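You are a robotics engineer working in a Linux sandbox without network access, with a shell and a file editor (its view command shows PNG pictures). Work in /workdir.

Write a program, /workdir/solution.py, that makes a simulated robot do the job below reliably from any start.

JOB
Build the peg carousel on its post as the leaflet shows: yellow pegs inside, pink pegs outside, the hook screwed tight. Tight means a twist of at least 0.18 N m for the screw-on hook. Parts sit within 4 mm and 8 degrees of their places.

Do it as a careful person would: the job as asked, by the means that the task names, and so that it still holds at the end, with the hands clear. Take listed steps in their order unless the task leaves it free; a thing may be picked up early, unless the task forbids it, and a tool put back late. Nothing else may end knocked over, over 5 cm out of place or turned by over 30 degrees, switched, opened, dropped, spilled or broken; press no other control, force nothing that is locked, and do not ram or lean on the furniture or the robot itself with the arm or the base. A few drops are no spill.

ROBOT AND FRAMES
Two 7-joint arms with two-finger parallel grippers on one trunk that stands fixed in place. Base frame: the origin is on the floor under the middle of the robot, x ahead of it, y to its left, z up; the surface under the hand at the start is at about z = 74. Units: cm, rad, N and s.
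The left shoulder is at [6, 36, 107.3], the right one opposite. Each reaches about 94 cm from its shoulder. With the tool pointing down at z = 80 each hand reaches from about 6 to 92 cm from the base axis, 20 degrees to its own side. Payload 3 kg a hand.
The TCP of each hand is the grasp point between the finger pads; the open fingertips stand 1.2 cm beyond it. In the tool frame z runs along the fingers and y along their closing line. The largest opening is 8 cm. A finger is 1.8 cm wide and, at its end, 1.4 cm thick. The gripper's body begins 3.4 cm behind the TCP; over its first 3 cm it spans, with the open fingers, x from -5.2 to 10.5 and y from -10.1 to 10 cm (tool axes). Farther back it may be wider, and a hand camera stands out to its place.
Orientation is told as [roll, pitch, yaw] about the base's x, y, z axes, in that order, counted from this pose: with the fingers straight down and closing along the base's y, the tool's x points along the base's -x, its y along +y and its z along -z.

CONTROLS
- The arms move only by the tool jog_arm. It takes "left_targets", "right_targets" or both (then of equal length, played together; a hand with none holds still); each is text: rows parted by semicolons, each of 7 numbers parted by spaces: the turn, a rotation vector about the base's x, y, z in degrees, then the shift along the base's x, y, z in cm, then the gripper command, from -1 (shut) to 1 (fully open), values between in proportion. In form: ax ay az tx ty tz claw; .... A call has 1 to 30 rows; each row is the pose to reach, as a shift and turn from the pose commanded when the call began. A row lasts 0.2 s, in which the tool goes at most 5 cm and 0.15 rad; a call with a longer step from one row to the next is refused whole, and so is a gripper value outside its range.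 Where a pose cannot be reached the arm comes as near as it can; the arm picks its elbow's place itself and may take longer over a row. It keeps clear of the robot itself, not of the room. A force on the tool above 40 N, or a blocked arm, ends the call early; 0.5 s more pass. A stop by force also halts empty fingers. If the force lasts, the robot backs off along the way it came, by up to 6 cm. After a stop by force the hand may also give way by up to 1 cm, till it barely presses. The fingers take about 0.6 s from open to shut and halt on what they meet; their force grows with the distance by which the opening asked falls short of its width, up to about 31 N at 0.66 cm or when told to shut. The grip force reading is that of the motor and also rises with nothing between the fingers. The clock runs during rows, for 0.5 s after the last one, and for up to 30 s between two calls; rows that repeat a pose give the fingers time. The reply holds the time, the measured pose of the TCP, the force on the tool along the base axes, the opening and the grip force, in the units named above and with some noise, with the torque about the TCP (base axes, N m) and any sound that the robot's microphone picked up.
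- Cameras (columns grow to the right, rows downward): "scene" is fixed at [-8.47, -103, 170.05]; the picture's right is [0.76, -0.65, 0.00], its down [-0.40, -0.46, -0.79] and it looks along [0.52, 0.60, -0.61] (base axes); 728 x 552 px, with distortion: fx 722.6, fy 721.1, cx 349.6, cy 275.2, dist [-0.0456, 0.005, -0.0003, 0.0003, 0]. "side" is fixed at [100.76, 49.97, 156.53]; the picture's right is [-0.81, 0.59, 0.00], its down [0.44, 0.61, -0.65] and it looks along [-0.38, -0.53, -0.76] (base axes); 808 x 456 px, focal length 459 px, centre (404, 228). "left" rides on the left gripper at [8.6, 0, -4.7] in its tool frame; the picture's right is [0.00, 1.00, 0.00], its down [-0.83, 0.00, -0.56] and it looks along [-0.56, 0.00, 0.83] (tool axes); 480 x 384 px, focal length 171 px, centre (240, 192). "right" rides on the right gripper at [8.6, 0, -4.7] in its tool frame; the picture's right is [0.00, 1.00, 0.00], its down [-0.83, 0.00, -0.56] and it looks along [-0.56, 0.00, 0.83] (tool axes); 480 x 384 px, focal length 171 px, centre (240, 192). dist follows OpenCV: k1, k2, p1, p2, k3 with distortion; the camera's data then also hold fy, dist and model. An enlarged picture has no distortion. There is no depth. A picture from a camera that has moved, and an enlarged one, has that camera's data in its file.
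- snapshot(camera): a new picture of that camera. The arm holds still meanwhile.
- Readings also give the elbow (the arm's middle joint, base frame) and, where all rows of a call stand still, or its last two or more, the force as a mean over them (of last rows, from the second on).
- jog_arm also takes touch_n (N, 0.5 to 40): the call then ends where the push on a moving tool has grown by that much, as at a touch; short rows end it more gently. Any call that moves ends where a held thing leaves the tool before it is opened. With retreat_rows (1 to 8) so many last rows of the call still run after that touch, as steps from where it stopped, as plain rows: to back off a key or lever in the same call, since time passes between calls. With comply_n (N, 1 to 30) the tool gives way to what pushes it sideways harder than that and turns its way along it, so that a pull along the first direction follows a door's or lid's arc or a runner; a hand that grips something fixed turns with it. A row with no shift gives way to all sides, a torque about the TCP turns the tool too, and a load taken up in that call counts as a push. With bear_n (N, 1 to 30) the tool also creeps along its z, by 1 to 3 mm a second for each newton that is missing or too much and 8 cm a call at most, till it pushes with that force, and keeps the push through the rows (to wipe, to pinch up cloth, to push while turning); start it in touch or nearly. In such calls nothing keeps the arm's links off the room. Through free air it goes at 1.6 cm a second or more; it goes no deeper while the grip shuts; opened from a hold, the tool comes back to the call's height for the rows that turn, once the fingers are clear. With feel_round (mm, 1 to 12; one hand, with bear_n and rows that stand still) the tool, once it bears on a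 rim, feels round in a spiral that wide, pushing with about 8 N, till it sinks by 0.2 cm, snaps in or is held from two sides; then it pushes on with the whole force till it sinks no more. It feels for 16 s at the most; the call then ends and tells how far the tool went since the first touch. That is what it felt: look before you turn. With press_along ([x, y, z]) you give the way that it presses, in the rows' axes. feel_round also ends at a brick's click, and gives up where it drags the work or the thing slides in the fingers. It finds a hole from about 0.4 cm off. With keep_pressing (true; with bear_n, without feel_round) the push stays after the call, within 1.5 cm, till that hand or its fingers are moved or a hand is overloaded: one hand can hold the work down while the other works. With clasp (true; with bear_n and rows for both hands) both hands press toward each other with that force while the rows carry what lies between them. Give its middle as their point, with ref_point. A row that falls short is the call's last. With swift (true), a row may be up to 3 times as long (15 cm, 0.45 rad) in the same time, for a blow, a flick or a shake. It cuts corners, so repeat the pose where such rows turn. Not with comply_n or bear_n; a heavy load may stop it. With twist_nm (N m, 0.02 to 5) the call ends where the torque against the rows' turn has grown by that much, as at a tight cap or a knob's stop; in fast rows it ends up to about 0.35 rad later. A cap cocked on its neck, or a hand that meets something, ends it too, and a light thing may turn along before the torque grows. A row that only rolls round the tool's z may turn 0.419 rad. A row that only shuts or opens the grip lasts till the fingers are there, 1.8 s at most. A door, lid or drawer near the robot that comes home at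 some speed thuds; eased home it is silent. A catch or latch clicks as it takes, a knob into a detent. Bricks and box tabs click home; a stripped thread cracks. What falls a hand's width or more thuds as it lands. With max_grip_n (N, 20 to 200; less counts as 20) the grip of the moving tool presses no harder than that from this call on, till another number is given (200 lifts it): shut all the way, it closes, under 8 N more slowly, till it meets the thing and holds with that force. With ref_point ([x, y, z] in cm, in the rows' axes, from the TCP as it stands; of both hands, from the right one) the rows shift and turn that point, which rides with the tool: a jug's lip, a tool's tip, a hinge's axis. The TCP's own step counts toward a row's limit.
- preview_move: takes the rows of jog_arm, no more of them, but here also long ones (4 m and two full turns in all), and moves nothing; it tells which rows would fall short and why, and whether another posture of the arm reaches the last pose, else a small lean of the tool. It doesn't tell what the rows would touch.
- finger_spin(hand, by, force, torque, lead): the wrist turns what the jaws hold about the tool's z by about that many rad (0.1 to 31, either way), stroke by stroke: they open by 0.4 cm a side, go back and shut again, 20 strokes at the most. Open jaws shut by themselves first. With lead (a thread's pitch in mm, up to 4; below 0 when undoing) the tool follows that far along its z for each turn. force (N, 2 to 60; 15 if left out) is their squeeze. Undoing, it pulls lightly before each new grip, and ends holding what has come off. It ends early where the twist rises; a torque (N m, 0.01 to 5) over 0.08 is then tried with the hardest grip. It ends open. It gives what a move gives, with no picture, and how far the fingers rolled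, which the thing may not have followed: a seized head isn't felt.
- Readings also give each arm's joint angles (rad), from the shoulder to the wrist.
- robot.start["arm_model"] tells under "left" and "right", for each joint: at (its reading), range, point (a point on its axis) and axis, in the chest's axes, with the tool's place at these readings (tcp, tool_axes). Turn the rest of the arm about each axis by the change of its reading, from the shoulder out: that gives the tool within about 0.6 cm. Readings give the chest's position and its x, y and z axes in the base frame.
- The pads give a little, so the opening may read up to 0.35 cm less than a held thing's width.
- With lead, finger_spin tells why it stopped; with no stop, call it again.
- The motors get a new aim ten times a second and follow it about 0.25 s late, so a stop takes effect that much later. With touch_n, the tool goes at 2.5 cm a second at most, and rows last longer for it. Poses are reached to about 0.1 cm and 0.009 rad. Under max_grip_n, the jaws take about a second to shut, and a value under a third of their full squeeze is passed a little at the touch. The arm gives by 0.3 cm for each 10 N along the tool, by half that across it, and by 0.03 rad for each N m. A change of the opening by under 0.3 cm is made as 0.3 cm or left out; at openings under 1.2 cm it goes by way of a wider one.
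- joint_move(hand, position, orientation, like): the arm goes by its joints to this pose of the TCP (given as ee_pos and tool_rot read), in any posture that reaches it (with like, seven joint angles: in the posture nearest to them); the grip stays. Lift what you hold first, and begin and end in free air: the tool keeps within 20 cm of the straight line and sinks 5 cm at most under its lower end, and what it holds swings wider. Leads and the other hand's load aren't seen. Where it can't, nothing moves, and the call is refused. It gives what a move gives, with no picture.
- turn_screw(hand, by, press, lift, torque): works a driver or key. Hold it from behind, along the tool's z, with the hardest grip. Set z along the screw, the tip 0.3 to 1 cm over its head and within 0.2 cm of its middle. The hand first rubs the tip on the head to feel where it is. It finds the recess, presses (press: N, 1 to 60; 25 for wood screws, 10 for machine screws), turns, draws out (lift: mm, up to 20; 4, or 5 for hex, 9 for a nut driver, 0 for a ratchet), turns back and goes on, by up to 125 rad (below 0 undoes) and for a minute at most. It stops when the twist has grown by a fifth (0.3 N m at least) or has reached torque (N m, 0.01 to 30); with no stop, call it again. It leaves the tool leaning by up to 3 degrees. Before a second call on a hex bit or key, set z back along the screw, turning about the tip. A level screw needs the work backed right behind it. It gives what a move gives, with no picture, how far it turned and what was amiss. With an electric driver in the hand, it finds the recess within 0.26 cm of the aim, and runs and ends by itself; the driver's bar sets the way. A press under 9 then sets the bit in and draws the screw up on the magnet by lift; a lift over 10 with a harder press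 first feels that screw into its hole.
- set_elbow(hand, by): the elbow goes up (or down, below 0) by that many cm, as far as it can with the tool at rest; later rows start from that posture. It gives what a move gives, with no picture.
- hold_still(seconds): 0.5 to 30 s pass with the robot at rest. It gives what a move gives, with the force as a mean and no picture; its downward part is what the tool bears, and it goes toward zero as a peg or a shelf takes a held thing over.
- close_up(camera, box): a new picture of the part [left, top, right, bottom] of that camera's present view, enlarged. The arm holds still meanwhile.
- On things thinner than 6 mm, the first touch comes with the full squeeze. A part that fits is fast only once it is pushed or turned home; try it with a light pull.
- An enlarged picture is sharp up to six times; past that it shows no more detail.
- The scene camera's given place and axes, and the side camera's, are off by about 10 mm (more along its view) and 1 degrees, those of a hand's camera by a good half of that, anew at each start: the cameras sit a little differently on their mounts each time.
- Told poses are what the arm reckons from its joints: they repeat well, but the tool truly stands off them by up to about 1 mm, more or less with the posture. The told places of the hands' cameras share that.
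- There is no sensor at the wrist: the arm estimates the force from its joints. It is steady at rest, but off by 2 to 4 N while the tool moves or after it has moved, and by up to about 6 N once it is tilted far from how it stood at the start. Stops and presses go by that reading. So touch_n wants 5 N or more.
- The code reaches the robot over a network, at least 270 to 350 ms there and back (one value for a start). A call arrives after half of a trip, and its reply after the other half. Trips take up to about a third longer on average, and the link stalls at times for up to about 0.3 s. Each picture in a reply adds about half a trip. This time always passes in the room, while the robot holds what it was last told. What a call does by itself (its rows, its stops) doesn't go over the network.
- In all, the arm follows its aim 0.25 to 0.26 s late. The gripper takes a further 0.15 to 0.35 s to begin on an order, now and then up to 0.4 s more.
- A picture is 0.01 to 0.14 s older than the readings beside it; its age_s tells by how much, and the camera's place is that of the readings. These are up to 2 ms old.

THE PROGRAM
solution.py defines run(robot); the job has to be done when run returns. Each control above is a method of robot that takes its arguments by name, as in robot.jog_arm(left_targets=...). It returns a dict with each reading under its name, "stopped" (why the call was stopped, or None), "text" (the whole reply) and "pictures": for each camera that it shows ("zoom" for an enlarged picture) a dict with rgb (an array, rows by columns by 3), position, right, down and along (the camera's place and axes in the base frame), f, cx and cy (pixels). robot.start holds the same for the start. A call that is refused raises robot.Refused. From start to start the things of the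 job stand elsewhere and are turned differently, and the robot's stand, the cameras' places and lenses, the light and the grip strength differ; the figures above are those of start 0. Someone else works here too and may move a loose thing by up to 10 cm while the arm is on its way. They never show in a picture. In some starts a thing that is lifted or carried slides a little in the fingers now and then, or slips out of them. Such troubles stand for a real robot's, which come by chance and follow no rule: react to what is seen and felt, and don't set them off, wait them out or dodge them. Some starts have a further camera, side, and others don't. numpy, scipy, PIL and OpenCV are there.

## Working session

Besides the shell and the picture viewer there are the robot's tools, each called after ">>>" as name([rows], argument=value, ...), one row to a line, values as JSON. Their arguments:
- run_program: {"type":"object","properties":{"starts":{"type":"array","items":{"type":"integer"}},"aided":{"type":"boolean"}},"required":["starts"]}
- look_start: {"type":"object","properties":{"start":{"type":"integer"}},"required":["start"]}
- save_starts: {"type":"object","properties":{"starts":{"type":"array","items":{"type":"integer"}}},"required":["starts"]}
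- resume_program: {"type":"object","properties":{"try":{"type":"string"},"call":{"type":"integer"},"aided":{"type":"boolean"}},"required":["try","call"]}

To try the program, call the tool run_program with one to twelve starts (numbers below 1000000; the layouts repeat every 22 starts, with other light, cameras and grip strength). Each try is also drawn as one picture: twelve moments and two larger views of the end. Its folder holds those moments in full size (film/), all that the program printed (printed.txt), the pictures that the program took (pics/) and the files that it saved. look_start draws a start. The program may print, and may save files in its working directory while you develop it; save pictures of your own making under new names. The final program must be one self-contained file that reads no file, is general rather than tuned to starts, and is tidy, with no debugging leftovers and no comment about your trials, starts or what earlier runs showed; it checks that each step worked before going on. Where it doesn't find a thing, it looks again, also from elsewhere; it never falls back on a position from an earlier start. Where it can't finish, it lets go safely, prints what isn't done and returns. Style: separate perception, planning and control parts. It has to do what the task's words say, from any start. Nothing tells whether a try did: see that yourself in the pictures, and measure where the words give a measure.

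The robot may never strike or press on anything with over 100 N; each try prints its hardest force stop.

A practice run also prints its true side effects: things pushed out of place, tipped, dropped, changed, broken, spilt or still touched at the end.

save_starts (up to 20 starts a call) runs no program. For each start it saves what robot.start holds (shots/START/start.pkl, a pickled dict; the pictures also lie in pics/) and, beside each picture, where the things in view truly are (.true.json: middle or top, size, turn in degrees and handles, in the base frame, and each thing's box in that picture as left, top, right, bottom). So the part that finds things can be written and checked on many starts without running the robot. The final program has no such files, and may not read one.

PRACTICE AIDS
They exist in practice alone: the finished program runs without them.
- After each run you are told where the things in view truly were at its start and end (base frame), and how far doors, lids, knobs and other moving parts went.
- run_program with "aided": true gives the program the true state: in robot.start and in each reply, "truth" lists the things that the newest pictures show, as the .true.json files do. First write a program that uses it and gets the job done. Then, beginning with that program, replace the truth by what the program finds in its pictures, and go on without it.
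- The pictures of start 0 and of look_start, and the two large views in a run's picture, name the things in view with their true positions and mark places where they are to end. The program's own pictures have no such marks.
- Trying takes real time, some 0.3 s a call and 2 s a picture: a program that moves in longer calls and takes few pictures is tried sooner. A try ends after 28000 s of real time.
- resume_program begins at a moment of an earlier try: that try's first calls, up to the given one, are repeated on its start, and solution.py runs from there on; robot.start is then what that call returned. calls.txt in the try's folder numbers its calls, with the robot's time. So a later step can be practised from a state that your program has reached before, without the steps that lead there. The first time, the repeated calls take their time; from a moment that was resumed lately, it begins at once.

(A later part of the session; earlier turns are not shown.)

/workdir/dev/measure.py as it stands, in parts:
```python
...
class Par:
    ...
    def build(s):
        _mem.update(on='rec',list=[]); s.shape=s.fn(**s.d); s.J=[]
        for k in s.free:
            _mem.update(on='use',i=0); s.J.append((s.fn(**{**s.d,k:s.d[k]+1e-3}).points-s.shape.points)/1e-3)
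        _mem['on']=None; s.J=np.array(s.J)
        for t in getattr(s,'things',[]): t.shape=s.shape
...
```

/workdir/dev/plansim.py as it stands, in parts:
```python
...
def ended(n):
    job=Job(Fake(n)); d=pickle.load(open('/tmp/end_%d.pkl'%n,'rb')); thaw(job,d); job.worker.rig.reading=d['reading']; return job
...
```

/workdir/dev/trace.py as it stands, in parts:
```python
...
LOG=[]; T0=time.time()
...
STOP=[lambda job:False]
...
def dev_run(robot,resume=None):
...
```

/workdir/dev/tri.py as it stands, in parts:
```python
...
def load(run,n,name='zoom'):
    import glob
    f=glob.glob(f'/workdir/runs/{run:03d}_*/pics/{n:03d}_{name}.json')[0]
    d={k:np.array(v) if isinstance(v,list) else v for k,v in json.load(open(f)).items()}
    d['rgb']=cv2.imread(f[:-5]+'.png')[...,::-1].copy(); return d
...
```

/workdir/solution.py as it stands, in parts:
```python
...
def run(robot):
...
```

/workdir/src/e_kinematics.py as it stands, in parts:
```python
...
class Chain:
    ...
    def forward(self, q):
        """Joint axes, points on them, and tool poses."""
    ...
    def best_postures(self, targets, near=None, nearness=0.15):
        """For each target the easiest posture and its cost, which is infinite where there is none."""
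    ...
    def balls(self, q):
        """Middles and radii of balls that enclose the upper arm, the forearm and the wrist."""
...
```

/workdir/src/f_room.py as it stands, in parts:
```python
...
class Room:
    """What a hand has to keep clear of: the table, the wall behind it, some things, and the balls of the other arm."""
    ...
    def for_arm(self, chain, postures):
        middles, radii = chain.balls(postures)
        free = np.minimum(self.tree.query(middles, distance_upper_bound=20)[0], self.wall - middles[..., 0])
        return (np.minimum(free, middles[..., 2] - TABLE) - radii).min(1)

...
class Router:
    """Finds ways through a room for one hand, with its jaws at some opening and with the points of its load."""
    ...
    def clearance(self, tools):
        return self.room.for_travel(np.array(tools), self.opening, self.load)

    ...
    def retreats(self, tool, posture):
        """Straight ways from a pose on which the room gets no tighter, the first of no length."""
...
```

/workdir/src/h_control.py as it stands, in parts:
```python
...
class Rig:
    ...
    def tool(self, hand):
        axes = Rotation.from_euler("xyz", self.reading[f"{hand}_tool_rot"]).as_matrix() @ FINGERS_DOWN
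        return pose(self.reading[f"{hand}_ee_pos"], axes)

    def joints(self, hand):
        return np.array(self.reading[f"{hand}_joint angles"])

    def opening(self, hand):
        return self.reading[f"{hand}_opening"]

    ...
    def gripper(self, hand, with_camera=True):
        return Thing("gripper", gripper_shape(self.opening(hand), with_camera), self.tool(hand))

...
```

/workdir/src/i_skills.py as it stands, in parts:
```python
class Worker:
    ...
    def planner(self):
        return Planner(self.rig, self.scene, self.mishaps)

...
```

```bash
cd /workdir; cat dev/x.py dev/trace.py dev/plansim.py dev/ends.py dev/why.py dev/survey_solution.py dev/refresh.py
```

```text
exec(open('/workdir/dev/head.py').read())
def start0(robot):
    if not robot.start.get('pictures') or 'left' not in robot.start['pictures']: robot.start['pictures']=pickle.load(open('/workdir/shots/0/start.pkl','rb'))['pictures']
    rig=Rig(robot)
    for h in HANDS:
        if rig.reading[h+'_finger_force']>10: rig.claws[h]=-1
    rig.cameras['left']=Camera(pose((-0.466,0.091,-0.272),rot(np.radians([0.081,-0.16,0.334]))),np.array([56.,56,53]))
    rig.cameras['right']=Camera(pose((0.43,-0.48,-0.87),rot(np.radians([0.28,0.53,0.29]))),np.array([58.,56,52]))
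    return rig
def down(p,yaw=0,pitch=0): return pose(p,rot(Z*yaw)@rot(Y*pitch)@FINGERS_DOWN)
def go(rig,h,T):
    q,c=rig.chains[h].best_postures(T,rig.joints(h)); ok=False
    try: ok=rig.swing(h,T,q[0])
    except Trouble:
        q0=rig.joints(h); print('refused dq',q[0]-q0); m=(q0+q[0])/2; rig.swing(h,rig.chains[h].forward(m)[2][0],m); ok=rig.swing(h,T,q[0])
    if not ok: print('swing failed',h,c,rig.reading['text'][:300])
def st(rig,h,tag=''):
    r=rig.reading; print(tag,h,rig.tool(h)[:3,3],'F',rig.force(h),'T',np.array(r[h+'_ft_torque']),'op',r[h+'_opening'],r[h+'_finger_force'],r['stopped'])
from tri import load
from mont import mont
def draw(view,things,others=(),reach=0.15):
    im=view.rgb[...,::-1].copy()
    for t in things:
        e=measure_edges(t,view,reach,[o for o in (*things,*others) if o is not t])
        if e is None: continue
        for p,w,o in zip(view.project(e.points)[0],e.weight,e.offset):
            cv2.circle(im,(int((p[0]-.5)*16),int((p[1]-.5)*16)),16,(0,255,0) if w>.2 and abs(o)<.05 else (0,0,255),-1,cv2.LINE_AA,4)
    return im
CL=lambda:Camera(pose((-0.466,0.091,-0.272),rot(np.radians([0.081,-0.16,0.334]))),np.array([56.,56,53]))
CR=lambda:Camera(pose((0.43,-0.48,-0.87),rot(np.radians([0.28,0.53,0.29]))),np.array([58.,56,52]))
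def inhand(rig,h,K,g,tag=''):
    t=rig.tool(h); v=rig.view(h,apply(t@g,K.shape.middle),6.5); res=[]
    for a in np.arange(-.3,.31,.06):
      for dz in(-.4,0,.4):
        k=Thing(K.kind,K.shape,t@pose((0,0,dz))@turn(Y*a)@g,None); fit([k],[v],looseness(.5,.5,.1,.1),reaches=(.25,.15,.1)); res.append((edge_agreement(k,[v]),k))
    e,k=max(res,key=lambda r:r[0]); d=inverse(t)@k.at; print(tag,'%.2f'%e,d[:3,3],d[:3,2],apply(d,(0,0,7.1)),rig.opening(h)); return d
def outline(view,things,scale=1.5,others=(),label=False):
    im=cv2.resize(view.rgb[...,::-1].copy(),None,fx=scale,fy=scale,interpolation=cv2.INTER_CUBIC)
    for t in things:
        i,p,_,_=edges_in_view(t,view,[o for o in (*things,*others) if o is not t])
        for u in view.project(p)[0]*scale: im[int(u[1]),int(u[0])]=(0,255,0)
    return im
class Fake:
    def __init__(s,n): s.start=pickle.load(open(f'/workdir/shots/{n}/start.pkl','rb'))
def survey_views(n):
    rig=Rig(Fake(n)); out=[]
    for a,h,p,b in pickle.load(open('/workdir/data/survey_%d.pkl'%n,'rb')):
        v=View(p,rig.cameras[h],[Thing('gripper',gripper_shape(8,False),b[0]),Thing('gripper',gripper_shape(8),b[1])]); v.tag=a; v.hand=h; out.append(v)
        if a=='station': rig.cameras[h].grey=table_grey(v)
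    return rig,out
def truth(n):
    import json,glob
    th={}
    for f in glob.glob(f'/workdir/shots/{n}/pics/*.true.json'):
        for t in json.load(open(f))['things']: th[(t['name'],*t['centre'])]=t
    return list(th.values())
def perceive(n,verbose=True):
    rig,vs=survey_views(n); wide=vs[:4]; t0=time.time()
    S=Scene(); S.table=Table(wide); S.discover(wide,S.FIXTURES,1)
    S.calibrate(vs,list(rig.cameras.values())); S.discover(vs)
    if verbose: report(n,rig,S,time.time()-t0)
    return rig,vs,S
def report(n,rig,S,dt=0):
    errs=[]
    for t in truth(n):
        c=[x for x in S.things if x.kind.split()[-1]==t['name'].split()[-1]]
        errs.append(min([np.linalg.norm(x.middle-t['centre']) for x in c],default=99))
    ag=[(edge_agreement(t,t.views,near(t,S.things,12)),t.kind) for t in S.things if t.kind!='leaflet']
    print(n,'miss',[(k.name,k.count-len(S.of(k.name))) for k in S.missing()],'err med %.2f max %.2f'%(np.median(errs),max(errs)),'worst agree %.2f %s'%min(ag),'post',*[(t.at[:2,3].round(1).tolist(),round(float(np.degrees(yaw_of(t.at))),1)) for t in S.of('post')],'%.0fs'%dt)
def cached(n):
    rig,vs=survey_views(n); cams,ths=pickle.load(open('/tmp/p%d.pkl'%n,'rb'))
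    for h in HANDS: rig.cameras[h].correction=cams[h].correction
    S=Scene(); S.table=Table(vs[:4]); S.things=[Thing(k,kinds()[k].shape,at,kinds()[k].colour) for k,at in ths]
    return rig,vs,S
def refresh(n):
    rig,vs,S=perceive(n); f='/workdir/data/state_%d.pkl'%n; d=pickle.load(open(f,'rb'))
    d['things']=[(t.kind,t.at,t.state) for t in S.things]; d['cams']={h:(c.correction,c.grey) for h,c in rig.cameras.items()}; d['table']=(S.table.low,S.table.high)
    pickle.dump(d,open(f,'wb')); return rig,vs,S
def cached(n):
    rig,vs=survey_views(n); d=pickle.load(open('/workdir/data/state_%d.pkl'%n,'rb'))
    for h in HANDS: rig.cameras[h].correction=d['cams'][h][0]
    S=Scene(); S.table=Table(vs[:4]); S.things=[Thing(k,kinds()[k].shape,at,kinds()[k].colour) for k,at,_ in d['things']]
    return rig,vs,S
def run_views(run,count=None,cams=None):
    import json
    cams=cams or {h:Camera() for h in HANDS}; out=[]; tools=dict(PARKED)
    for f in sorted(_g.glob('/workdir/runs/%s/pics/*.png'%run)):
        h=f[:-4].split('_')[-1]
        if h not in HANDS: continue
        j=json.load(open(f[:-4]+'.json')); p=dict(j,rgb=cv2.imread(f)[...,::-1].copy())
        v=View(p,cams[h]); v.hand=h; v.name=os.path.basename(f); tools[h]=v.told@inverse(CAMERA_MOUNT); v.tools=dict(tools); out.append(v)
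        if len(out)==count: break
    for k,v in enumerate(out):
        t=out[min(k|1,len(out)-1)].tools
        v.blockers=[Thing('gripper',gripper_shape(8,False),v.tools[v.hand]),Thing('gripper',gripper_shape(8),t[OTHER[v.hand]])]
    for v in out[2:4]: v.camera.grey=table_grey(v)
    return out
def crop(v,c,rad,things=(),size=240):
    p,d=v.project(np.array(c,float)); r=rad*v.f/d; k=size/2/r; h=size/2
    im=cv2.warpAffine(v.rgb[...,::-1].copy(),np.array([[k,0,h-(p[0]-.5)*k],[0,k,h-(p[1]-.5)*k]]),(size,size),flags=cv2.INTER_CUBIC)
    for t in things:
        if np.linalg.norm(t.middle-c)<rad*2+t.shape.radius:
            for u in (v.project(edges_in_view(t,v,near(t,things,12))[1])[0]-p)*k+h:
                if 0<=u[0]<size and 0<=u[1]<size: im[int(u[1]),int(u[0])]=(0,255,0)
    return im
def crops(vs,c,rad,things=(),count=3):
    c=np.array(c,float); ok=[v for v in vs if v.frames(c[None],10)[0] and not v.blocked(c[None])[0]]
    ims=[crop(v,c,rad,things) for v in sorted(ok,key=lambda v:np.linalg.norm(v.eye-c)/v.f**.5)[:count]]
    return ims+[np.zeros((240,240,3),np.uint8)]*(count-len(ims))
def planview(S,title='',k=4.0,marks=()):
    im=np.full((int(95*k),int(170*k),3),60,np.uint8); P=lambda p:np.stack([(80-np.asarray(p)[...,1])*k,(112-np.asarray(p)[...,0])*k],-1)
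    cv2.rectangle(im,tuple(P(S.table.low).astype(int)),tuple(P(S.table.high).astype(int)),(110,110,110),1)
    col=dict(blue=(230,140,60),pink=(170,90,255),yellow=(0,220,240),white=(235,235,235),wood=(70,130,180))
    for t in sorted(S.things,key=lambda t:t.middle[2]):
        for s in t.shape.solids: cv2.fillConvexPoly(im,(cv2.convexHull(P(apply(t.at,s.rings.reshape(-1,3))).astype(np.float32))*4).astype(np.int32),col[t.colour],cv2.LINE_AA,2)
    for m in marks: cv2.circle(im,tuple(P(m).astype(int)),int(6*k),(0,0,255),1)
    for x in range(20,111,20): cv2.putText(im,str(x),(0,int((112-x)*k)+4),0,.35,(255,255,255))
    for y in range(-80,81,20): cv2.putText(im,str(y),(int((80-y)*k)-8,im.shape[0]-3),0,.35,(255,255,255))
    cv2.putText(im,str(title),(30,14),0,.5,(0,255,0)); return im
# dev wrapper: logs the skills' calls, and dumps the state before each move
import functools,traceback,copy
LOG=[]; T0=time.time()
def log(*a):
    line=' '.join(str(x) for x in a); LOG.append(line); open('log.txt','a').write(line+'\n')
CALLS=[0]
class Counted:
    def __init__(s,r): s._r=r; s.start=r.start; s.Refused=r.Refused
    def __getattr__(s,n):
        f=getattr(s._r,n)
        def g(**k):
            CALLS[0]+=1; r=f(**k)
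            if r.get('stopped'): log('      stop',n,r['stopped'][:150])
            if n=='preview_move' and 'short' in r['text']: log('      preview',r['text'][:260])
            for key in r:
                if 'sound' in key or 'hear' in key: log('      sound',r[key])
            return r
        return g
def brief(x):
    if isinstance(x,Pick): return '%s %s site%s %s tilt%.0f open%.1f cost%.2f'%(x.hold.hand,x.hold.part.kind,x.hold.site.point,x.tool[:3,3],np.degrees(angle_between(x.tool[:3,2],-Z)),x.opening,x.cost)
    if isinstance(x,Push): return '%s %s %s from %s by %s tilt%.0f cost%.2f'%(x.hand,x.part.kind,x.part.middle,x.tool[:3,3],x.stroke,np.degrees(angle_between(x.tool[:3,2],-Z)),x.cost)
    if isinstance(x,Seat): return 'on %s %s tilt%.0f cost%.2f'%(x.carrier.kind,x.tool[:3,3],np.degrees(angle_between(x.tool[:3,2],-Z)),x.cost)
    if isinstance(x,Hold): return 'to %s %s'%(x.hand,x.grip[:3,3])
    if isinstance(x,np.ndarray) and x.shape==(4,4): return str(x[:3,3])
    return str(x)[:40]
def traced(cls,name):
    f=getattr(cls,name)
    def g(self,*a,**k):
        log('#%d t%.0f r%.0f'%(CALLS[0],self.rig.reading['t'],time.time()-T0),name,*[brief(x) for x in a])
        try: return f(self,*a,**k)
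        except Trouble as e: log('   !!',e); raise
    setattr(cls,name,g)
for _n in ('survey','search','pick','push','put_down','hand_over','mount','screw_hook'): traced(Worker,_n)
_locate=locate; DETAIL=[False]
def locate(thing,views,*a,**k):
    b=thing.at; r=_locate(thing,views,*a,**k)
    if sys._getframe(1).f_code.co_name in('refit','see_in_hand'): log('      #%d %s %s agree %.2f moved %s tilt %.1f turn %.1f'%(CALLS[0],sys._getframe(1).f_code.co_name,thing.kind,r,thing.at[:3,3]-b[:3,3],np.degrees(angle_between(thing.at[:3,2],b[:3,2])),np.degrees(gap(thing.at,b)[1])))
    return r
_tw=Rig.twist
def _twist(self,h):
    r=_tw(self,h); log('      twist %.2f yaw %.0f z %.2f open %.2f'%(r,np.degrees(self.reading[h+'_tool_rot'][2]),self.tool(h)[2,3],self.opening(h))); return r
Rig.twist=_twist
def freeze(job):
    w=job.worker; S=w.scene
    return dict(call=CALLS[0],things=[(t.kind,t.at.copy(),t.state) for t in S.things],table=S.table and (S.table.low,S.table.high),cams={h:(c.correction,c.grey) for h,c in w.rig.cameras.items()},claws=dict(w.rig.claws),
      hold=w.hold and (w.hold.hand,S.things.index(w.hold.part),SITES[w.hold.part.shape].index(w.hold.site),w.hold.grip.copy(),w.hold.unsure),flags={k:getattr(job,k) for k in('surveyed','tight','checked','aside')},last=w.last_seen,
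      reading={k:v for k,v in w.rig.reading.items() if k!='pictures'})
def thaw(job,d):
    w=job.worker; S=w.scene
    S.things=[Thing(k,kinds()[k].shape,at.copy(),kinds()[k].colour,state=st) for k,at,st in d['things']]
    S.table=Table.__new__(Table); S.table.low,S.table.high=d['table']
    for h,(c,g) in d['cams'].items(): w.rig.cameras[h].correction,w.rig.cameras[h].grey=c,g
    w.rig.claws=dict(d['claws']); w.last_seen=d['last']; job.__dict__.update(d['flags'])
    if d['hold']: h,i,s,g,u=d['hold']; p=S.things[i]; w.hold=Hold(h,p,SITES[p.shape][s],g,u)
STATES=[]
_nm=Job.next_move
class Halt(Exception): pass
STOP=[lambda job:False]
def _next(self):
    STATES.append(freeze(self)); pickle.dump(STATES,open('states.pkl','wb'))
    if STOP[0](self): raise Halt
    return _nm(self)
Job.next_move=_next
def states(run): return pickle.load(open(_g.glob('/workdir/runs/%s*/states.pkl'%run)[0],'rb'))
def dev_run(robot,resume=None):
    if resume: robot.start['pictures']=Fake(0).start['pictures']
    job=Job(Counted(robot))
    if resume: d=[s for s in states(resume[0]) if s['call']==resume[1]][-1]; thaw(job,d); CALLS[0]=d['call']
    try: job.do(); job.wind_up()
    except Halt: pass
    except Exception: print(traceback.format_exc()[-900:])
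    STATES.append(freeze(job)); pickle.dump(STATES,open('states.pkl','wb'))
    print('undone',job.undone()[:2],'real %.0f s'%(time.time()-T0))
    return job
import os; os.environ["OMP_NUM_THREADS"]=os.environ["OPENBLAS_NUM_THREADS"]="1"
# offline dry run of the planning: things teleport, no pictures
exec(open('/workdir/dev/x.py').read()); exec(open('/workdir/dev/trace.py').read())
os.chdir('/tmp')
VERB='-v' in sys.argv
def log(*a):
    LOG.append(' '.join(str(x) for x in a))
    if VERB: print(*a)
Job.next_move=_nm; sighting=lambda *a:(0,0)
class SimRig(Rig):
    def put(s,h,T,q=None):
        ch=s.chains[h]; q,ok=ch.solve(T,s.joints(h) if q is None else q,12,.1)
        s.reading[h+'_ee_pos']=T[:3,3]; s.reading[h+'_tool_rot']=Rotation.from_matrix(T[:3,:3]@FINGERS_DOWN).as_euler('xyz'); s.reading[h+'_joint angles']=q[0]; return ok[0]
    def follow(s,h,path,qs):
        s.put(h,path[-1],qs[-1]); s.reading['t']+=1+.15*len(path)
        if s.claws[h]>-1: s.reading[h+'_opening']=(s.claws[h]+1)*4
        return True
    def glide(s,h,*ts,**k):
        ok=True
        for t in steps_through([s.tool(h),*ts],4,.2):
            ok=s.put(h,t); s.reading['t']+=.2
        s.reading['t']+=1
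        if not ok: log('   glide out of reach',h,ts[-1][:3,3])
        if s.claws[h]>-1: s.reading[h+'_opening']=(s.claws[h]+1)*4
        return True
    def set_opening(s,h,o): s.claws[h]=s.claw_for(o); s.reading[h+'_opening']=o
    def shut(s,h): s.claws[h]=-1; s.reading[h+'_opening']=s.width-.1; return s.width-.1
    def view(s,*a): return None
    def jog(s,*a,**k): pass
    def call(s,*a,**k): pass
def limited(job):
    f=job.next_move
    def g():
        if job.scene.of('hub','mounted') and sum(' put_down ' in l for l in LOG[-12:])>=6: raise Trouble('loop')
        f()
    return g
def dry(n):
    LOG.clear(); job=Job(Fake(n)); d=pickle.load(open(f'/workdir/data/state_{n}.pkl','rb')); thaw(job,d); w=job.worker; w.rig.__class__=SimRig; w.rig.reading=dict(d['reading']); w.rig.reading['stopped']=None
    w.look_at=lambda *a:None; w.scene.see_in_hand=lambda *a:True; w.scene.refit=lambda *a:True; w.scene.review=lambda *a:None; w.search=lambda:None; w.stroke=lambda *a,**k:None
    op,oh=w.pick,w.hand_over
    def pick(p): w.rig.width=p.hold.site.width; op(p)
    def ho(o,at): w.rig.width=o.site.width; oh(o,at)
    def screw(): h=w.grip_hook(); w.rig.glide(h,shifted(w.rig.tool(h),Z*6)); w.scene.the('hook').at[2,3]-=.8
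    def cm(h,part,goal): part.state='mounted'; part.at=spun(goal,part.at) if part.shape.rolls else goal
    def push(p): log('#0 push',brief(p)); w.go_to_work(p.hand,shifted(p.tool,p.way),8); w.rig.glide(p.hand,p.tool,shifted(p.tool,p.stroke),shifted(p.tool,p.stroke+p.way)); p.part.at=shifted(p.part.at,p.stroke-unit(p.stroke))
    w.push=push; w.pick,w.hand_over,w.screw_hook,w.check_mounted=pick,ho,screw,cm
    job.MOST_TROUBLES=3; job.MOST_MOVES=45; job.next_move=limited(job); t0=time.time()
    import io,contextlib; o=io.StringIO()
    with contextlib.redirect_stdout(sys.stdout if VERB else o): job.do(); job.wind_up()
    c=lambda k:sum(' %s '%k in l for l in LOG)
    print(n,'undone',job.undone()[:3],'picks',c('pick'),'downs',c('put_down'),'overs',c('hand_over'),'pushes',c('push'),'unreach',c('glide'),'real %.0f'%(time.time()-t0),sorted(set(o.getvalue().replace('Trying again: ','').split('\n'))-{''}),flush=True)
    open('/tmp/plan_%d.txt'%n,'w').write('\n'.join(LOG)); pickle.dump(freeze(job),open('/tmp/end_%d.pkl'%n,'wb'))
    return job
def ended(n):
    job=Job(Fake(n)); d=pickle.load(open('/tmp/end_%d.pkl'%n,'rb')); thaw(job,d); job.worker.rig.reading=d['reading']; return job
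if __name__=='__main__':
    for n in [int(a) for a in sys.argv[1:] if a.isdigit()]: job=dry(n)
import sys; ns=[int(a) for a in sys.argv[1:]]; sys.argv=['x']
exec(open('/workdir/dev/plansim.py').read().split("if __name__")[0])
ims=[]
for n in ns:
    job=ended(n); kind=next((k for k in job.STEPS if job.left(k)),None); ps=job.scene.of(kind,'loose') if kind else []
    print(n,kind,[(p.middle.round(1).tolist(),p.at[:3,2].round(2).tolist()) for p in ps]); ims.append(planview(job.scene,'%d %s'%(n,kind),marks=[p.middle for p in ps]))
mont(ims,'/workdir/pics/m.png',2)
import sys; _a=sys.argv; sys.argv=['x']
exec(open('/workdir/dev/plansim.py').read().split("if __name__")[0]); sys.argv=_a
def begun(n):
    job=Job(Fake(n)); d=pickle.load(open(f'/workdir/data/state_{n}.pkl','rb')); thaw(job,d); job.worker.rig.reading=d['reading']; return job
def nearest(job,p): return min(job.scene.things,key=lambda t:np.linalg.norm(t.middle[:2]-p))
def why(job,part):
    plan=job.worker.planner(); gs=grips_on(part.shape,part.at,TABLE)
    for site in SITES[part.shape]:
        g=[x for x in gs if x[1] is site]
        if not g: continue
        tools=np.array([x[2] for x in g]); out=[]
        for h in HANDS:
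            room=plan.room(h,part); st=plan.strain(h,tools,Z*7,room); b=room.for_body(tools); f=finger_clearance(tools,site.width+.6,room.fine)
            op,t=plan.access(h,part,np.array([site]*len(g)),tools,np.tile(Z*7,(len(g),1)))
            out.append('%s reach %d(min %.1f) body %d fing %d acc %d all %d'%(h,np.isfinite(st).sum(),st.min(),(b>.45).sum(),(f>.15).sum(),np.isfinite(t).sum(),np.isfinite(t+st).sum()))
        print(site.point,len(g),*out,sep=' | ')
    print('lifts',plan.lifts_freely(part,Z*7),[len(plan.graded_picks(part,k)) for k in range(3)])
exec(open('/workdir/dev/x.py').read()); exec(open('/workdir/dev/trace.py').read())
_cal=Scene.calibrate
def cal(self,vs,cams):
    global VS; VS=vs; _cal(self,vs,cams)
Scene.calibrate=cal
def run(robot):
    STOP[0]=lambda job:job.surveyed and job.scene.missing() in ([],job.given_up_on)
    job=dev_run(robot); rig=job.worker.rig
    n=[n for n in range(22) if np.allclose(Fake(n).start['left_ee_pos'],robot.start['left_ee_pos'],atol=.2)][0]
    pickle.dump([('station' if i in(2,3) else 'x','left' if v.camera is rig.cameras['left'] else 'right',dict(rgb=v.rgb,position=v.told[:3,3],right=v.told[:3,0],down=v.told[:3,1],along=v.told[:3,2],f=v.f,cx=v.centre[0],cy=v.centre[1]),[b.at for b in v.blockers]) for i,v in enumerate(VS)],open('/workdir/data/survey_%d.pkl'%n,'wb'))
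    pickle.dump(STATES[-1],open('/workdir/data/state_%d.pkl'%n,'wb'))
    report(n,rig,job.scene)
import os; os.environ['OMP_NUM_THREADS']=os.environ['OPENBLAS_NUM_THREADS']='1'
exec(open('/workdir/dev/x.py').read()); cv2.setNumThreads(1)
for n in sys.argv[1:]: refresh(int(n)); sys.stdout.flush()
```

```bash
cd /workdir; cat dev/head.py; cat > dev/build.sh <<'E'
#!/bin/bash
# build.sh          -> self-contained solution.py
# build.sh dev [RUN CALL] -> frozen copy of the sources plus the tracing wrapper
cd /workdir
if [ "$1" = dev ]; then
  { cat src/*.py; echo; echo "import time,pickle,sys,os,glob as _g"; echo "class Fake:
    def __init__(s,n): s.start=pickle.load(open(f'/workdir/shots/{n}/start.pkl','rb'))"; cat dev/trace.py
    echo "def run(robot):"; echo "    STOP[0]=lambda job:sum('!!' in l for l in LOG)>=${MAXT:-8} ${EXTRA}"
    if [ -n "$2" ]; then echo "    dev_run(robot,('$2',$3))"; else echo "    dev_run(robot)"; fi; } > solution.py
else
  cat src/*.py > solution.py
fi
python -m py_compile solution.py && wc -l solution.py
E
chmod +x dev/build.sh; dev/build.sh dev
(for n in 4 12 1 0 2 5 6 7 8 9; do timeout 600 python dev/plansim.py $n; done > /tmp/psA.txt 2>&1 &) ; ls runs | tail -5; ls shots data
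```

```text
import sys,pickle,time,os
sys.path.insert(0,'/workdir/dev')
import glob as _g
for _f in sorted(_g.glob('/workdir/src/*.py')): exec(compile(open(_f).read(),_f,'exec'))
np.set_printoptions(precision=2,suppress=True,linewidth=200)
2766 solution.py
027_start20
027_start21
027_start9
028_start0
029_start0
data:
state_0.pkl
state_1.pkl
state_11.pkl
state_12.pkl
state_13.pkl
state_14.pkl
state_15.pkl
state_16.pkl
state_17.pkl
state_18.pkl
state_19.pkl
state_2.pkl
state_21.pkl
state_3.pkl
state_4.pkl
state_5.pkl
state_6.pkl
state_7.pkl
state_8.pkl
state_9.pkl
survey_0.pkl
survey_1.pkl
survey_10.pkl
survey_11.pkl
survey_12.pkl
survey_13.pkl
survey_14.pkl
survey_15.pkl
survey_16.pkl
survey_17.pkl
survey_18.pkl
survey_19.pkl
survey_2.pkl
survey_21.pkl
survey_3.pkl
survey_4.pkl
survey_5.pkl
survey_6.pkl
survey_7.pkl
survey_8.pkl
survey_9.pkl
tmp_state.pkl

shots:
0
1
10
11
12
13
14
15
16
17
18
19
2
20
21
3
4
5
6
7
8
9
```

```bash
cd /workdir; ls runs | tr '\n' ' '; grep -h -E "twist|stop|screw" runs/023*/log.txt | sed -n 1,200p | cut -c1-110 | awk 'NR>20' | tail -70
```

```text
003_start0 004_start0 005_start0 006_start0 007_start0 007_start20 007_start3 008_start0 009_start0 010_start0 011_start0 012_start0 013_start0 014_start0 015_start0 016_start0 017_start0 018_start0 019_start1 019_start10 019_start13 019_start20 020_start0 020_start10 021_start0 021_start1 022_start10 022_start11 022_start2 022_start3 022_start4 022_start5 022_start6 022_start7 022_start8 022_start9 023_start0 024_start0 025_start10 025_start12 025_start13 025_start14 025_start15 025_start16 025_start17 025_start18 025_start19 025_start20 025_start5 025_start9 026_start5 027_start10 027_start12 027_start13 027_start14 027_start15 027_start16 027_start17 027_start18 027_start19 027_start20 027_start21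 027_start9 028_start0 029_start0 # notes (dev only)
```

```bash
cd /workdir; grep -h -E "twist|stop|screw" runs/024*/log.txt | cut -c1-100 | grep -v stop | awk '{printf "%s/%s/%s/%s  ", $2,$4,$6,$8} END{print ""}' | fold -w 220; grep -n -A60 "hook" runs/024*/log.txt | grep -v -E "twist|stop" | cut -c1-150 | sed -n 1,70p; cat /tmp/psA.txt
```

```text
t795/screw_hook//  -0.02/106/95.65/6.51  0.06/99/95.64/0.76  -0.03/96/95.64/0.76  0.01/78/95.63/0.76  -0.03/106/95.56/6.51  -0.07/100/95.55/0.76  0.07/78/95.54/0.76  0.17/75/95.54/0.76  0.20/72/95.53/0.76  0.14/69/95.53/
0.76  0.06/66/95.53/0.76  -0.04/63/95.51/0.76  -0.03/36/95.49/0.76  0.15/-31/95.45/0.76  -0.02/-34/95.45/0.76  -0.14/-49/95.44/0.76  0.08/-52/95.44/0.76  0.03/-55/95.44/0.76  0.05/-70/95.43/0.76  -0.16/-73/95.43/0.76  0.
20/106/95.45/6.51  -0.13/106/95.30/6.51  0.00/93/95.29/0.76  0.07/90/95.29/0.76  0.01/88/95.28/0.76  0.05/85/95.28/0.76  0.00/82/95.28/0.76  -0.03/79/95.28/0.76  0.05/76/95.28/0.76  0.05/73/95.27/0.76  0.11/70/95.27/0.76
  -0.11/67/95.27/0.76  -0.15/61/95.26/0.76  0.03/54/95.26/0.76  0.14/51/95.26/0.76  0.09/48/95.26/0.76  -0.05/45/95.25/0.76  0.02/42/95.26/0.76  0.08/40/95.26/0.76  0.09/36/95.26/0.76  0.06/34/95.26/0.76  -0.04/31/95.25/
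0.76  -0.02/28/95.25/0.76  0.01/25/95.25/0.76  -0.06/22/95.25/0.76  -0.07/16/95.24/0.76  -0.08/4/95.23/0.76  0.19/-21/95.21/0.76  0.16/-23/95.21/0.76  0.16/-27/95.21/0.76  -0.12/-29/95.20/0.76  0.08/-49/95.19/0.76  -0.07
/-52/95.19/0.76  0.02/-66/95.18/0.76  -0.07/-69/95.18/0.76  -0.05/106/95.18/6.46  0.03/60/95.15/0.76  0.11/57/95.14/0.76  0.12/54/95.14/0.76  0.02/51/95.14/0.76  0.00/32/95.13/0.76  -0.07/-6/95.11/0.76  -0.02/-14/95.10/0
.76  0.15/-50/95.08/0.76  0.24/-52/95.08/0.76  0.17/-55/95.08/0.76  0.10/-58/95.07/0.76  0.08/-61/95.08/0.76  0.05/-64/95.07/0.76  0.12/-67/95.07/0.76  -0.01/-70/95.07/0.76  -0.15/105/95.08/6.44  0.02/96/95.07/0.76  -0.0
8/93/95.07/0.76  0.13/92/95.06/0.78  0.20/89/95.06/0.78  0.40/87/95.06/0.83  
35:#405 t724 r457 pick left hook site(0, 0, 1.9) [68.67 35.77 76.61] tilt15 open4.8 cost0.35
36:      #410 refit hook agree 0.89 moved [-0.01  0.    0.01] tilt 3.1 turn 8.1
37:      #415 see_in_hand hook agree 0.95 moved [ 0.   -0.01 -0.06] tilt 1.6 turn 6.2
38-#415 t746 r472 hand_over to right [0.   0.   6.85] [63.28 12.78 88.73]
39:      #421 see_in_hand hook agree 0.89 moved [-0.05 -0.01 -0.06] tilt 0.4 turn 0.4
40:      #427 see_in_hand hook agree 0.96 moved [ 0.01  0.03 -0.04] tilt 0.9 turn 0.9
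41-#427 t769 r500 mount on hub [ 63.08 -15.02  96.01] tilt1 cost0.03
42:      #432 see_in_hand hook agree 0.93 moved [-0.01  0.04  0.03] tilt 0.0 turn 0.0
43:      #434 see_in_hand hook agree 0.93 moved [-0.02  0.03  0.07] tilt 0.1 turn 0.1
44:      #440 refit hook agree 0.88 moved [ 0.01 -0.01 -0.01] tilt 0.5 turn 0.8
45:#440 t795 r529 screw_hook
46:      #443 refit hook agree 0.88 moved [-0.1   0.02 -0.04] tilt 0.2 turn 0.2
--
148:      #617 refit hook agree 0.92 moved [-0.05 -0.19 -0.04] tilt 1.7 turn 11.8
149-#617 t1080 r902 pick left yellow peg site(0, 0, -2.75) [50.01 27.88 75.49] tilt0 open3.4 cost0.17
150-      #622 refit yellow peg agree 0.95 moved [-0.03  0.09 -0.01] tilt 0.4 turn 1.2
151-      #627 see_in_hand yellow peg agree 0.98 moved [-0.03 -0.09 -0.04] tilt 0.7 turn 0.8
152-#627 t1114 r922 hand_over to right [0.   0.   0.22] [66.36  5.04 92.8 ]
153-      #633 see_in_hand yellow peg agree 0.92 moved [-0.03 -0.1   0.02] tilt 0.5 turn 0.7
154-      #639 see_in_hand yellow peg agree 0.94 moved [-0.03  0.12 -0.17] tilt 0.3 turn 2.0
155-#639 t1139 r941 mount on arm [ 70.51 -10.55  88.17] tilt15 cost0.29
156-      #644 see_in_hand yellow peg agree 0.86 moved [-0.1   0.03  0.05] tilt 0.3 turn 157.4
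157-      #644 refit arm agree 0.82 moved [-0.18  0.29  0.  ] tilt 0.1 turn 3.6
158-      #646 see_in_hand yellow peg agree 0.85 moved [-0.02  0.04 -0.01] tilt 0.3 turn 0.3
159-      #646 refit arm agree 0.99 moved [ 0.03 -0.02  0.01] tilt 0.1 turn 1.0
160-      #651 refit yellow peg agree 0.73 moved [-0.01 -0.05  0.14] tilt 0.5 turn 0.5
161-#651 t1165 r972 pick left yellow peg site(0, 0, -2.75) [45.96 36.1  75.51] tilt0 open3.4 cost0.20
162-      #656 refit yellow peg agree 0.98 moved [-0.09  0.01 -0.01] tilt 0.8 turn 0.8
163-      #661 see_in_hand yellow peg agree 0.96 moved [ 0.05  0.05 -0.09] tilt 0.6 turn 1.6
164-#661 t1190 r988 hand_over to right [0.   0.   0.22] [66.33  5.02 92.79]
165-      #667 see_in_hand yellow peg agree 0.94 moved [ 0.09 -0.13  0.05] tilt 0.1 turn 0.6
166-      #673 see_in_hand yellow peg agree 0.95 moved [-0.07  0.08 -0.13] tilt 0.6 turn 0.7
167-#673 t1217 r1007 mount on arm [ 70.57 -19.31  88.15] tilt15 cost0.27
168-      #678 see_in_hand yellow peg agree 0.97 moved [-0.11  0.08 -0.03] tilt 0.5 turn 17.7
169-      #678 refit arm agree 0.93 moved [ 0.17  0.13 -0.  ] tilt 0.1 turn 2.8
170-      #680 see_in_hand yellow peg agree 0.97 moved [-0.02 -0.04  0.01] tilt 0.1 turn 1.4
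171-      #680 refit arm agree 0.92 moved [0.01 0.02 0.  ] tilt 0.1 turn 0.1
172-      #685 refit yellow peg agree 0.78 moved [-0.21 -0.07  0.22] tilt 1.0 turn 40.2
173-#685 t1240 r1033 pick left yellow peg site(0, 0, -2.75) [55.04 40.88 75.81] tilt15 open3.4 cost0.15
174-      #690 refit yellow peg agree 0.99 moved [-0.02  0.03 -0.01] tilt 0.0 turn 1.2
175-      #695 see_in_hand yellow peg agree 0.99 moved [ 0.09 -0.04 -0.06] tilt 0.3 turn 1.9
176-#695 t1265 r1047 hand_over to right [0.   0.   0.22] [61.41 14.93 92.44]
177-      #701 see_in_hand yellow peg agree 0.95 moved [ 0.06 -0.01 -0.02] tilt 0.3 turn 5.7
178-      #707 see_in_hand yellow peg agree 0.86 moved [0.05 0.21 0.09] tilt 1.0 turn 5.4
179-#707 t1291 r1066 mount on arm [ 62.75 -23.92  88.15] tilt17 cost0.32
180-      #712 see_in_hand yellow peg agree 0.83 moved [-0.01  0.02  0.01] tilt 0.7 turn 1.5
181-      #712 refit arm agree 0.98 moved [ 0.13 -0.02  0.02] tilt 0.1 turn 3.0
182-      #714 see_in_hand yellow peg agree 0.87 moved [-0.1  -0.02  0.02] tilt 0.8 turn 0.8
183-      #714 refit arm agree 0.98 moved [-0.03 -0.    0.01] tilt 0.1 turn 0.1
184-      #719 refit yellow peg agree 0.89 moved [-0.24  0.02  0.35] tilt 1.5 turn 1.6
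185-#719 t1313 r1097 pick right yellow peg site(0, 0, -3.1) [ 58.15 -74.19  75.62] tilt15 open3.4 cost0.37
186-      #722 refit yellow peg agree 0.96 moved [ 0.06 -0.01 -0.02] tilt 0.1 turn 0.7
187-      #727 see_in_hand yellow peg agree 0.88 moved [-0.07  0.04 -0.06] tilt 0.3 turn 0.5
188-#727 t1335 r1110 hand_over to left [0.   0.   0.05] [61.44 17.38 92.49]
189-      #734 see_in_hand yellow peg agree 0.89 moved [-0.03  0.08 -0.08] tilt 0.2 turn 1.3
190-      #740 see_in_hand yellow peg agree 0.96 moved [-0.01 -0.07 -0.05] tilt 0.3 turn 1.0
191-#740 t1363 r1132 mount on arm [62.95 -6.13 87.83] tilt1 cost0.05
192-      #746 see_in_hand yellow peg agree 0.95 moved [ 0.09 -0.03  0.04] tilt 0.3 turn 3.3
193-      #746 refit arm agree 0.88 moved [-0.08 -0.06  0.03] tilt 0.1 turn 1.7
194-      #748 see_in_hand yellow peg agree 0.94 moved [-0.05 -0.06 -0.05] tilt 0.1 turn 1.5
195-      #748 refit arm agree 0.92 moved [ 0.02 -0.13  0.05] tilt 0.1 turn 0.1
196-      #753 refit yellow peg agree 0.88 moved [ 0.13 -0.04  0.28] tilt 0.2 turn 0.4
197-#753 t1392 r1158 pick left yellow peg site(0, 0, -3.1) [ 45.99 -27.15  75.67] tilt15 open3.4 cost0.80
198-      #757 refit yellow peg agree 0.95 moved [ 0.18  0.15 -0.04] tilt 0.1 turn 3.5
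199-      #762 see_in_hand yellow peg agree 0.91 moved [-0.05  0.02 -0.03] tilt 0.3 turn 0.6
200-#762 t1411 r1170 hand_over to right [0.   0.   0.05] [61.47 14.63 92.45]
201-      #768 see_in_hand yellow peg agree 0.90 moved [ 0.03 -0.04  0.06] tilt 0.6 turn 1.2
202-      #774 see_in_hand yellow peg agree 0.83 moved [0.26 1.41 0.2 ] tilt 5.4 turn 11.1
203-#774 t1436 r1191 mount on arm [ 54.65 -20.43  88.7 ] tilt7 cost0.12
204-      #779 see_in_hand yellow peg agree 0.92 moved [-0.69 -0.72  0.68] tilt 4.7 turn 13.0
```

```bash
cd /workdir; cat /tmp/psA.txt
```

```text
4 undone ['6 x yellow peg to mount', '6 x pink peg to mount', 'the hook to screw tight'] picks 18 downs 10 overs 1 pushes 1 unreach 1 real 40 ['While winding up: the left hand has no free way.', 'the left hand has no free way.']
```

```bash
cd /workdir; tail -8 /tmp/plan_4.txt; cat > /tmp/t.py <<'E'
import sys; sys.argv=['x']
exec(open('/workdir/dev/plansim.py').read().split("if __name__")[0])
job=ended(4); w=job.worker; rig=w.rig
for h in HANDS: print(h,rig.tool(h)[:3,3],rig.tool(h)[:3,2],rig.joints(h))
print(rig.chains['left'].low,rig.chains['left'].high)
plan=w.planner(); hand='left'
room=Room([*plan.things,rig.gripper('right')],plan.wall,rig.chains['right'].balls(rig.joints('right')))
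R=Router(rig.chains[hand],room,rig.opening(hand),None)
print(R.clearance([rig.tool(hand)]),room.for_arm(R.chain,rig.joints(hand)[None]),len(R.retreats(rig.tool(hand),rig.joints(hand))))
print(R.chain.best_postures(PARKED[hand],rig.joints(hand)), R.chain.best_postures(rig.tool(hand)))
print(gap(R.chain.forward(rig.joints(hand))[2][0],rig.tool(hand)))
E
python /tmp/t.py
```

```text
#0 t380 r23 pick right arm site(5.5, 0, 0.6) [ 51.18 -56.52  75.35] tilt0 open4.5 cost0.23
#0 t390 r23 mount on hub [ 62.97 -28.99  86.84] tilt1 cost0.04
#0 t398 r24 pick right arm site(5.5, 0, 0.6) [ 55.26 -67.75  75.35] tilt0 open4.5 cost0.25
#0 t406 r24 mount on hub [ 55.2  -24.49  86.76] tilt0 cost0.02
#0 t417 r27 pick right hook site(0, 0, 0.25) [ 64.4  -64.21  76.93] tilt30 open7.6 cost1.04
#0 t425 r30 hand_over to left [0.  0.  1.9] [69.83  1.02 91.59]
#0 t441 r30 mount on hub [ 62.98 -20.    90.98] tilt0 cost1.53
   glide out of reach left [ 62.98 -20.    95.78]left [ 62.98 -20.    95.78] [ 0.  0. -1.] [ 0.77  1.1   0.02  0.65 -0.02  1.41 -0.  ]
right [ 20. -66. 112.] [ 0.  0. -1.] [-0.86 -0.75 -0.22  2.6  -0.16  1.28 -0.38]
[-2.86 -1.73 -2.86  0.6  -2.86 -0.58 -3.65] [2.86 1.73 2.86 3.04 2.86 3.12 2.08]
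[0.32] [13.21] 1
(array([[-0.95, -0.73, -0.15,  2.6 , -0.11,  1.27, -0.43]]), array([0.37])) (array([[ 0.77,  1.1 ,  0.02,  0.65, -0.02,  1.41, -0.  ]]), array([inf]))
(np.float64(0.7909204615963712), np.float64(0.015214942579192018))
```

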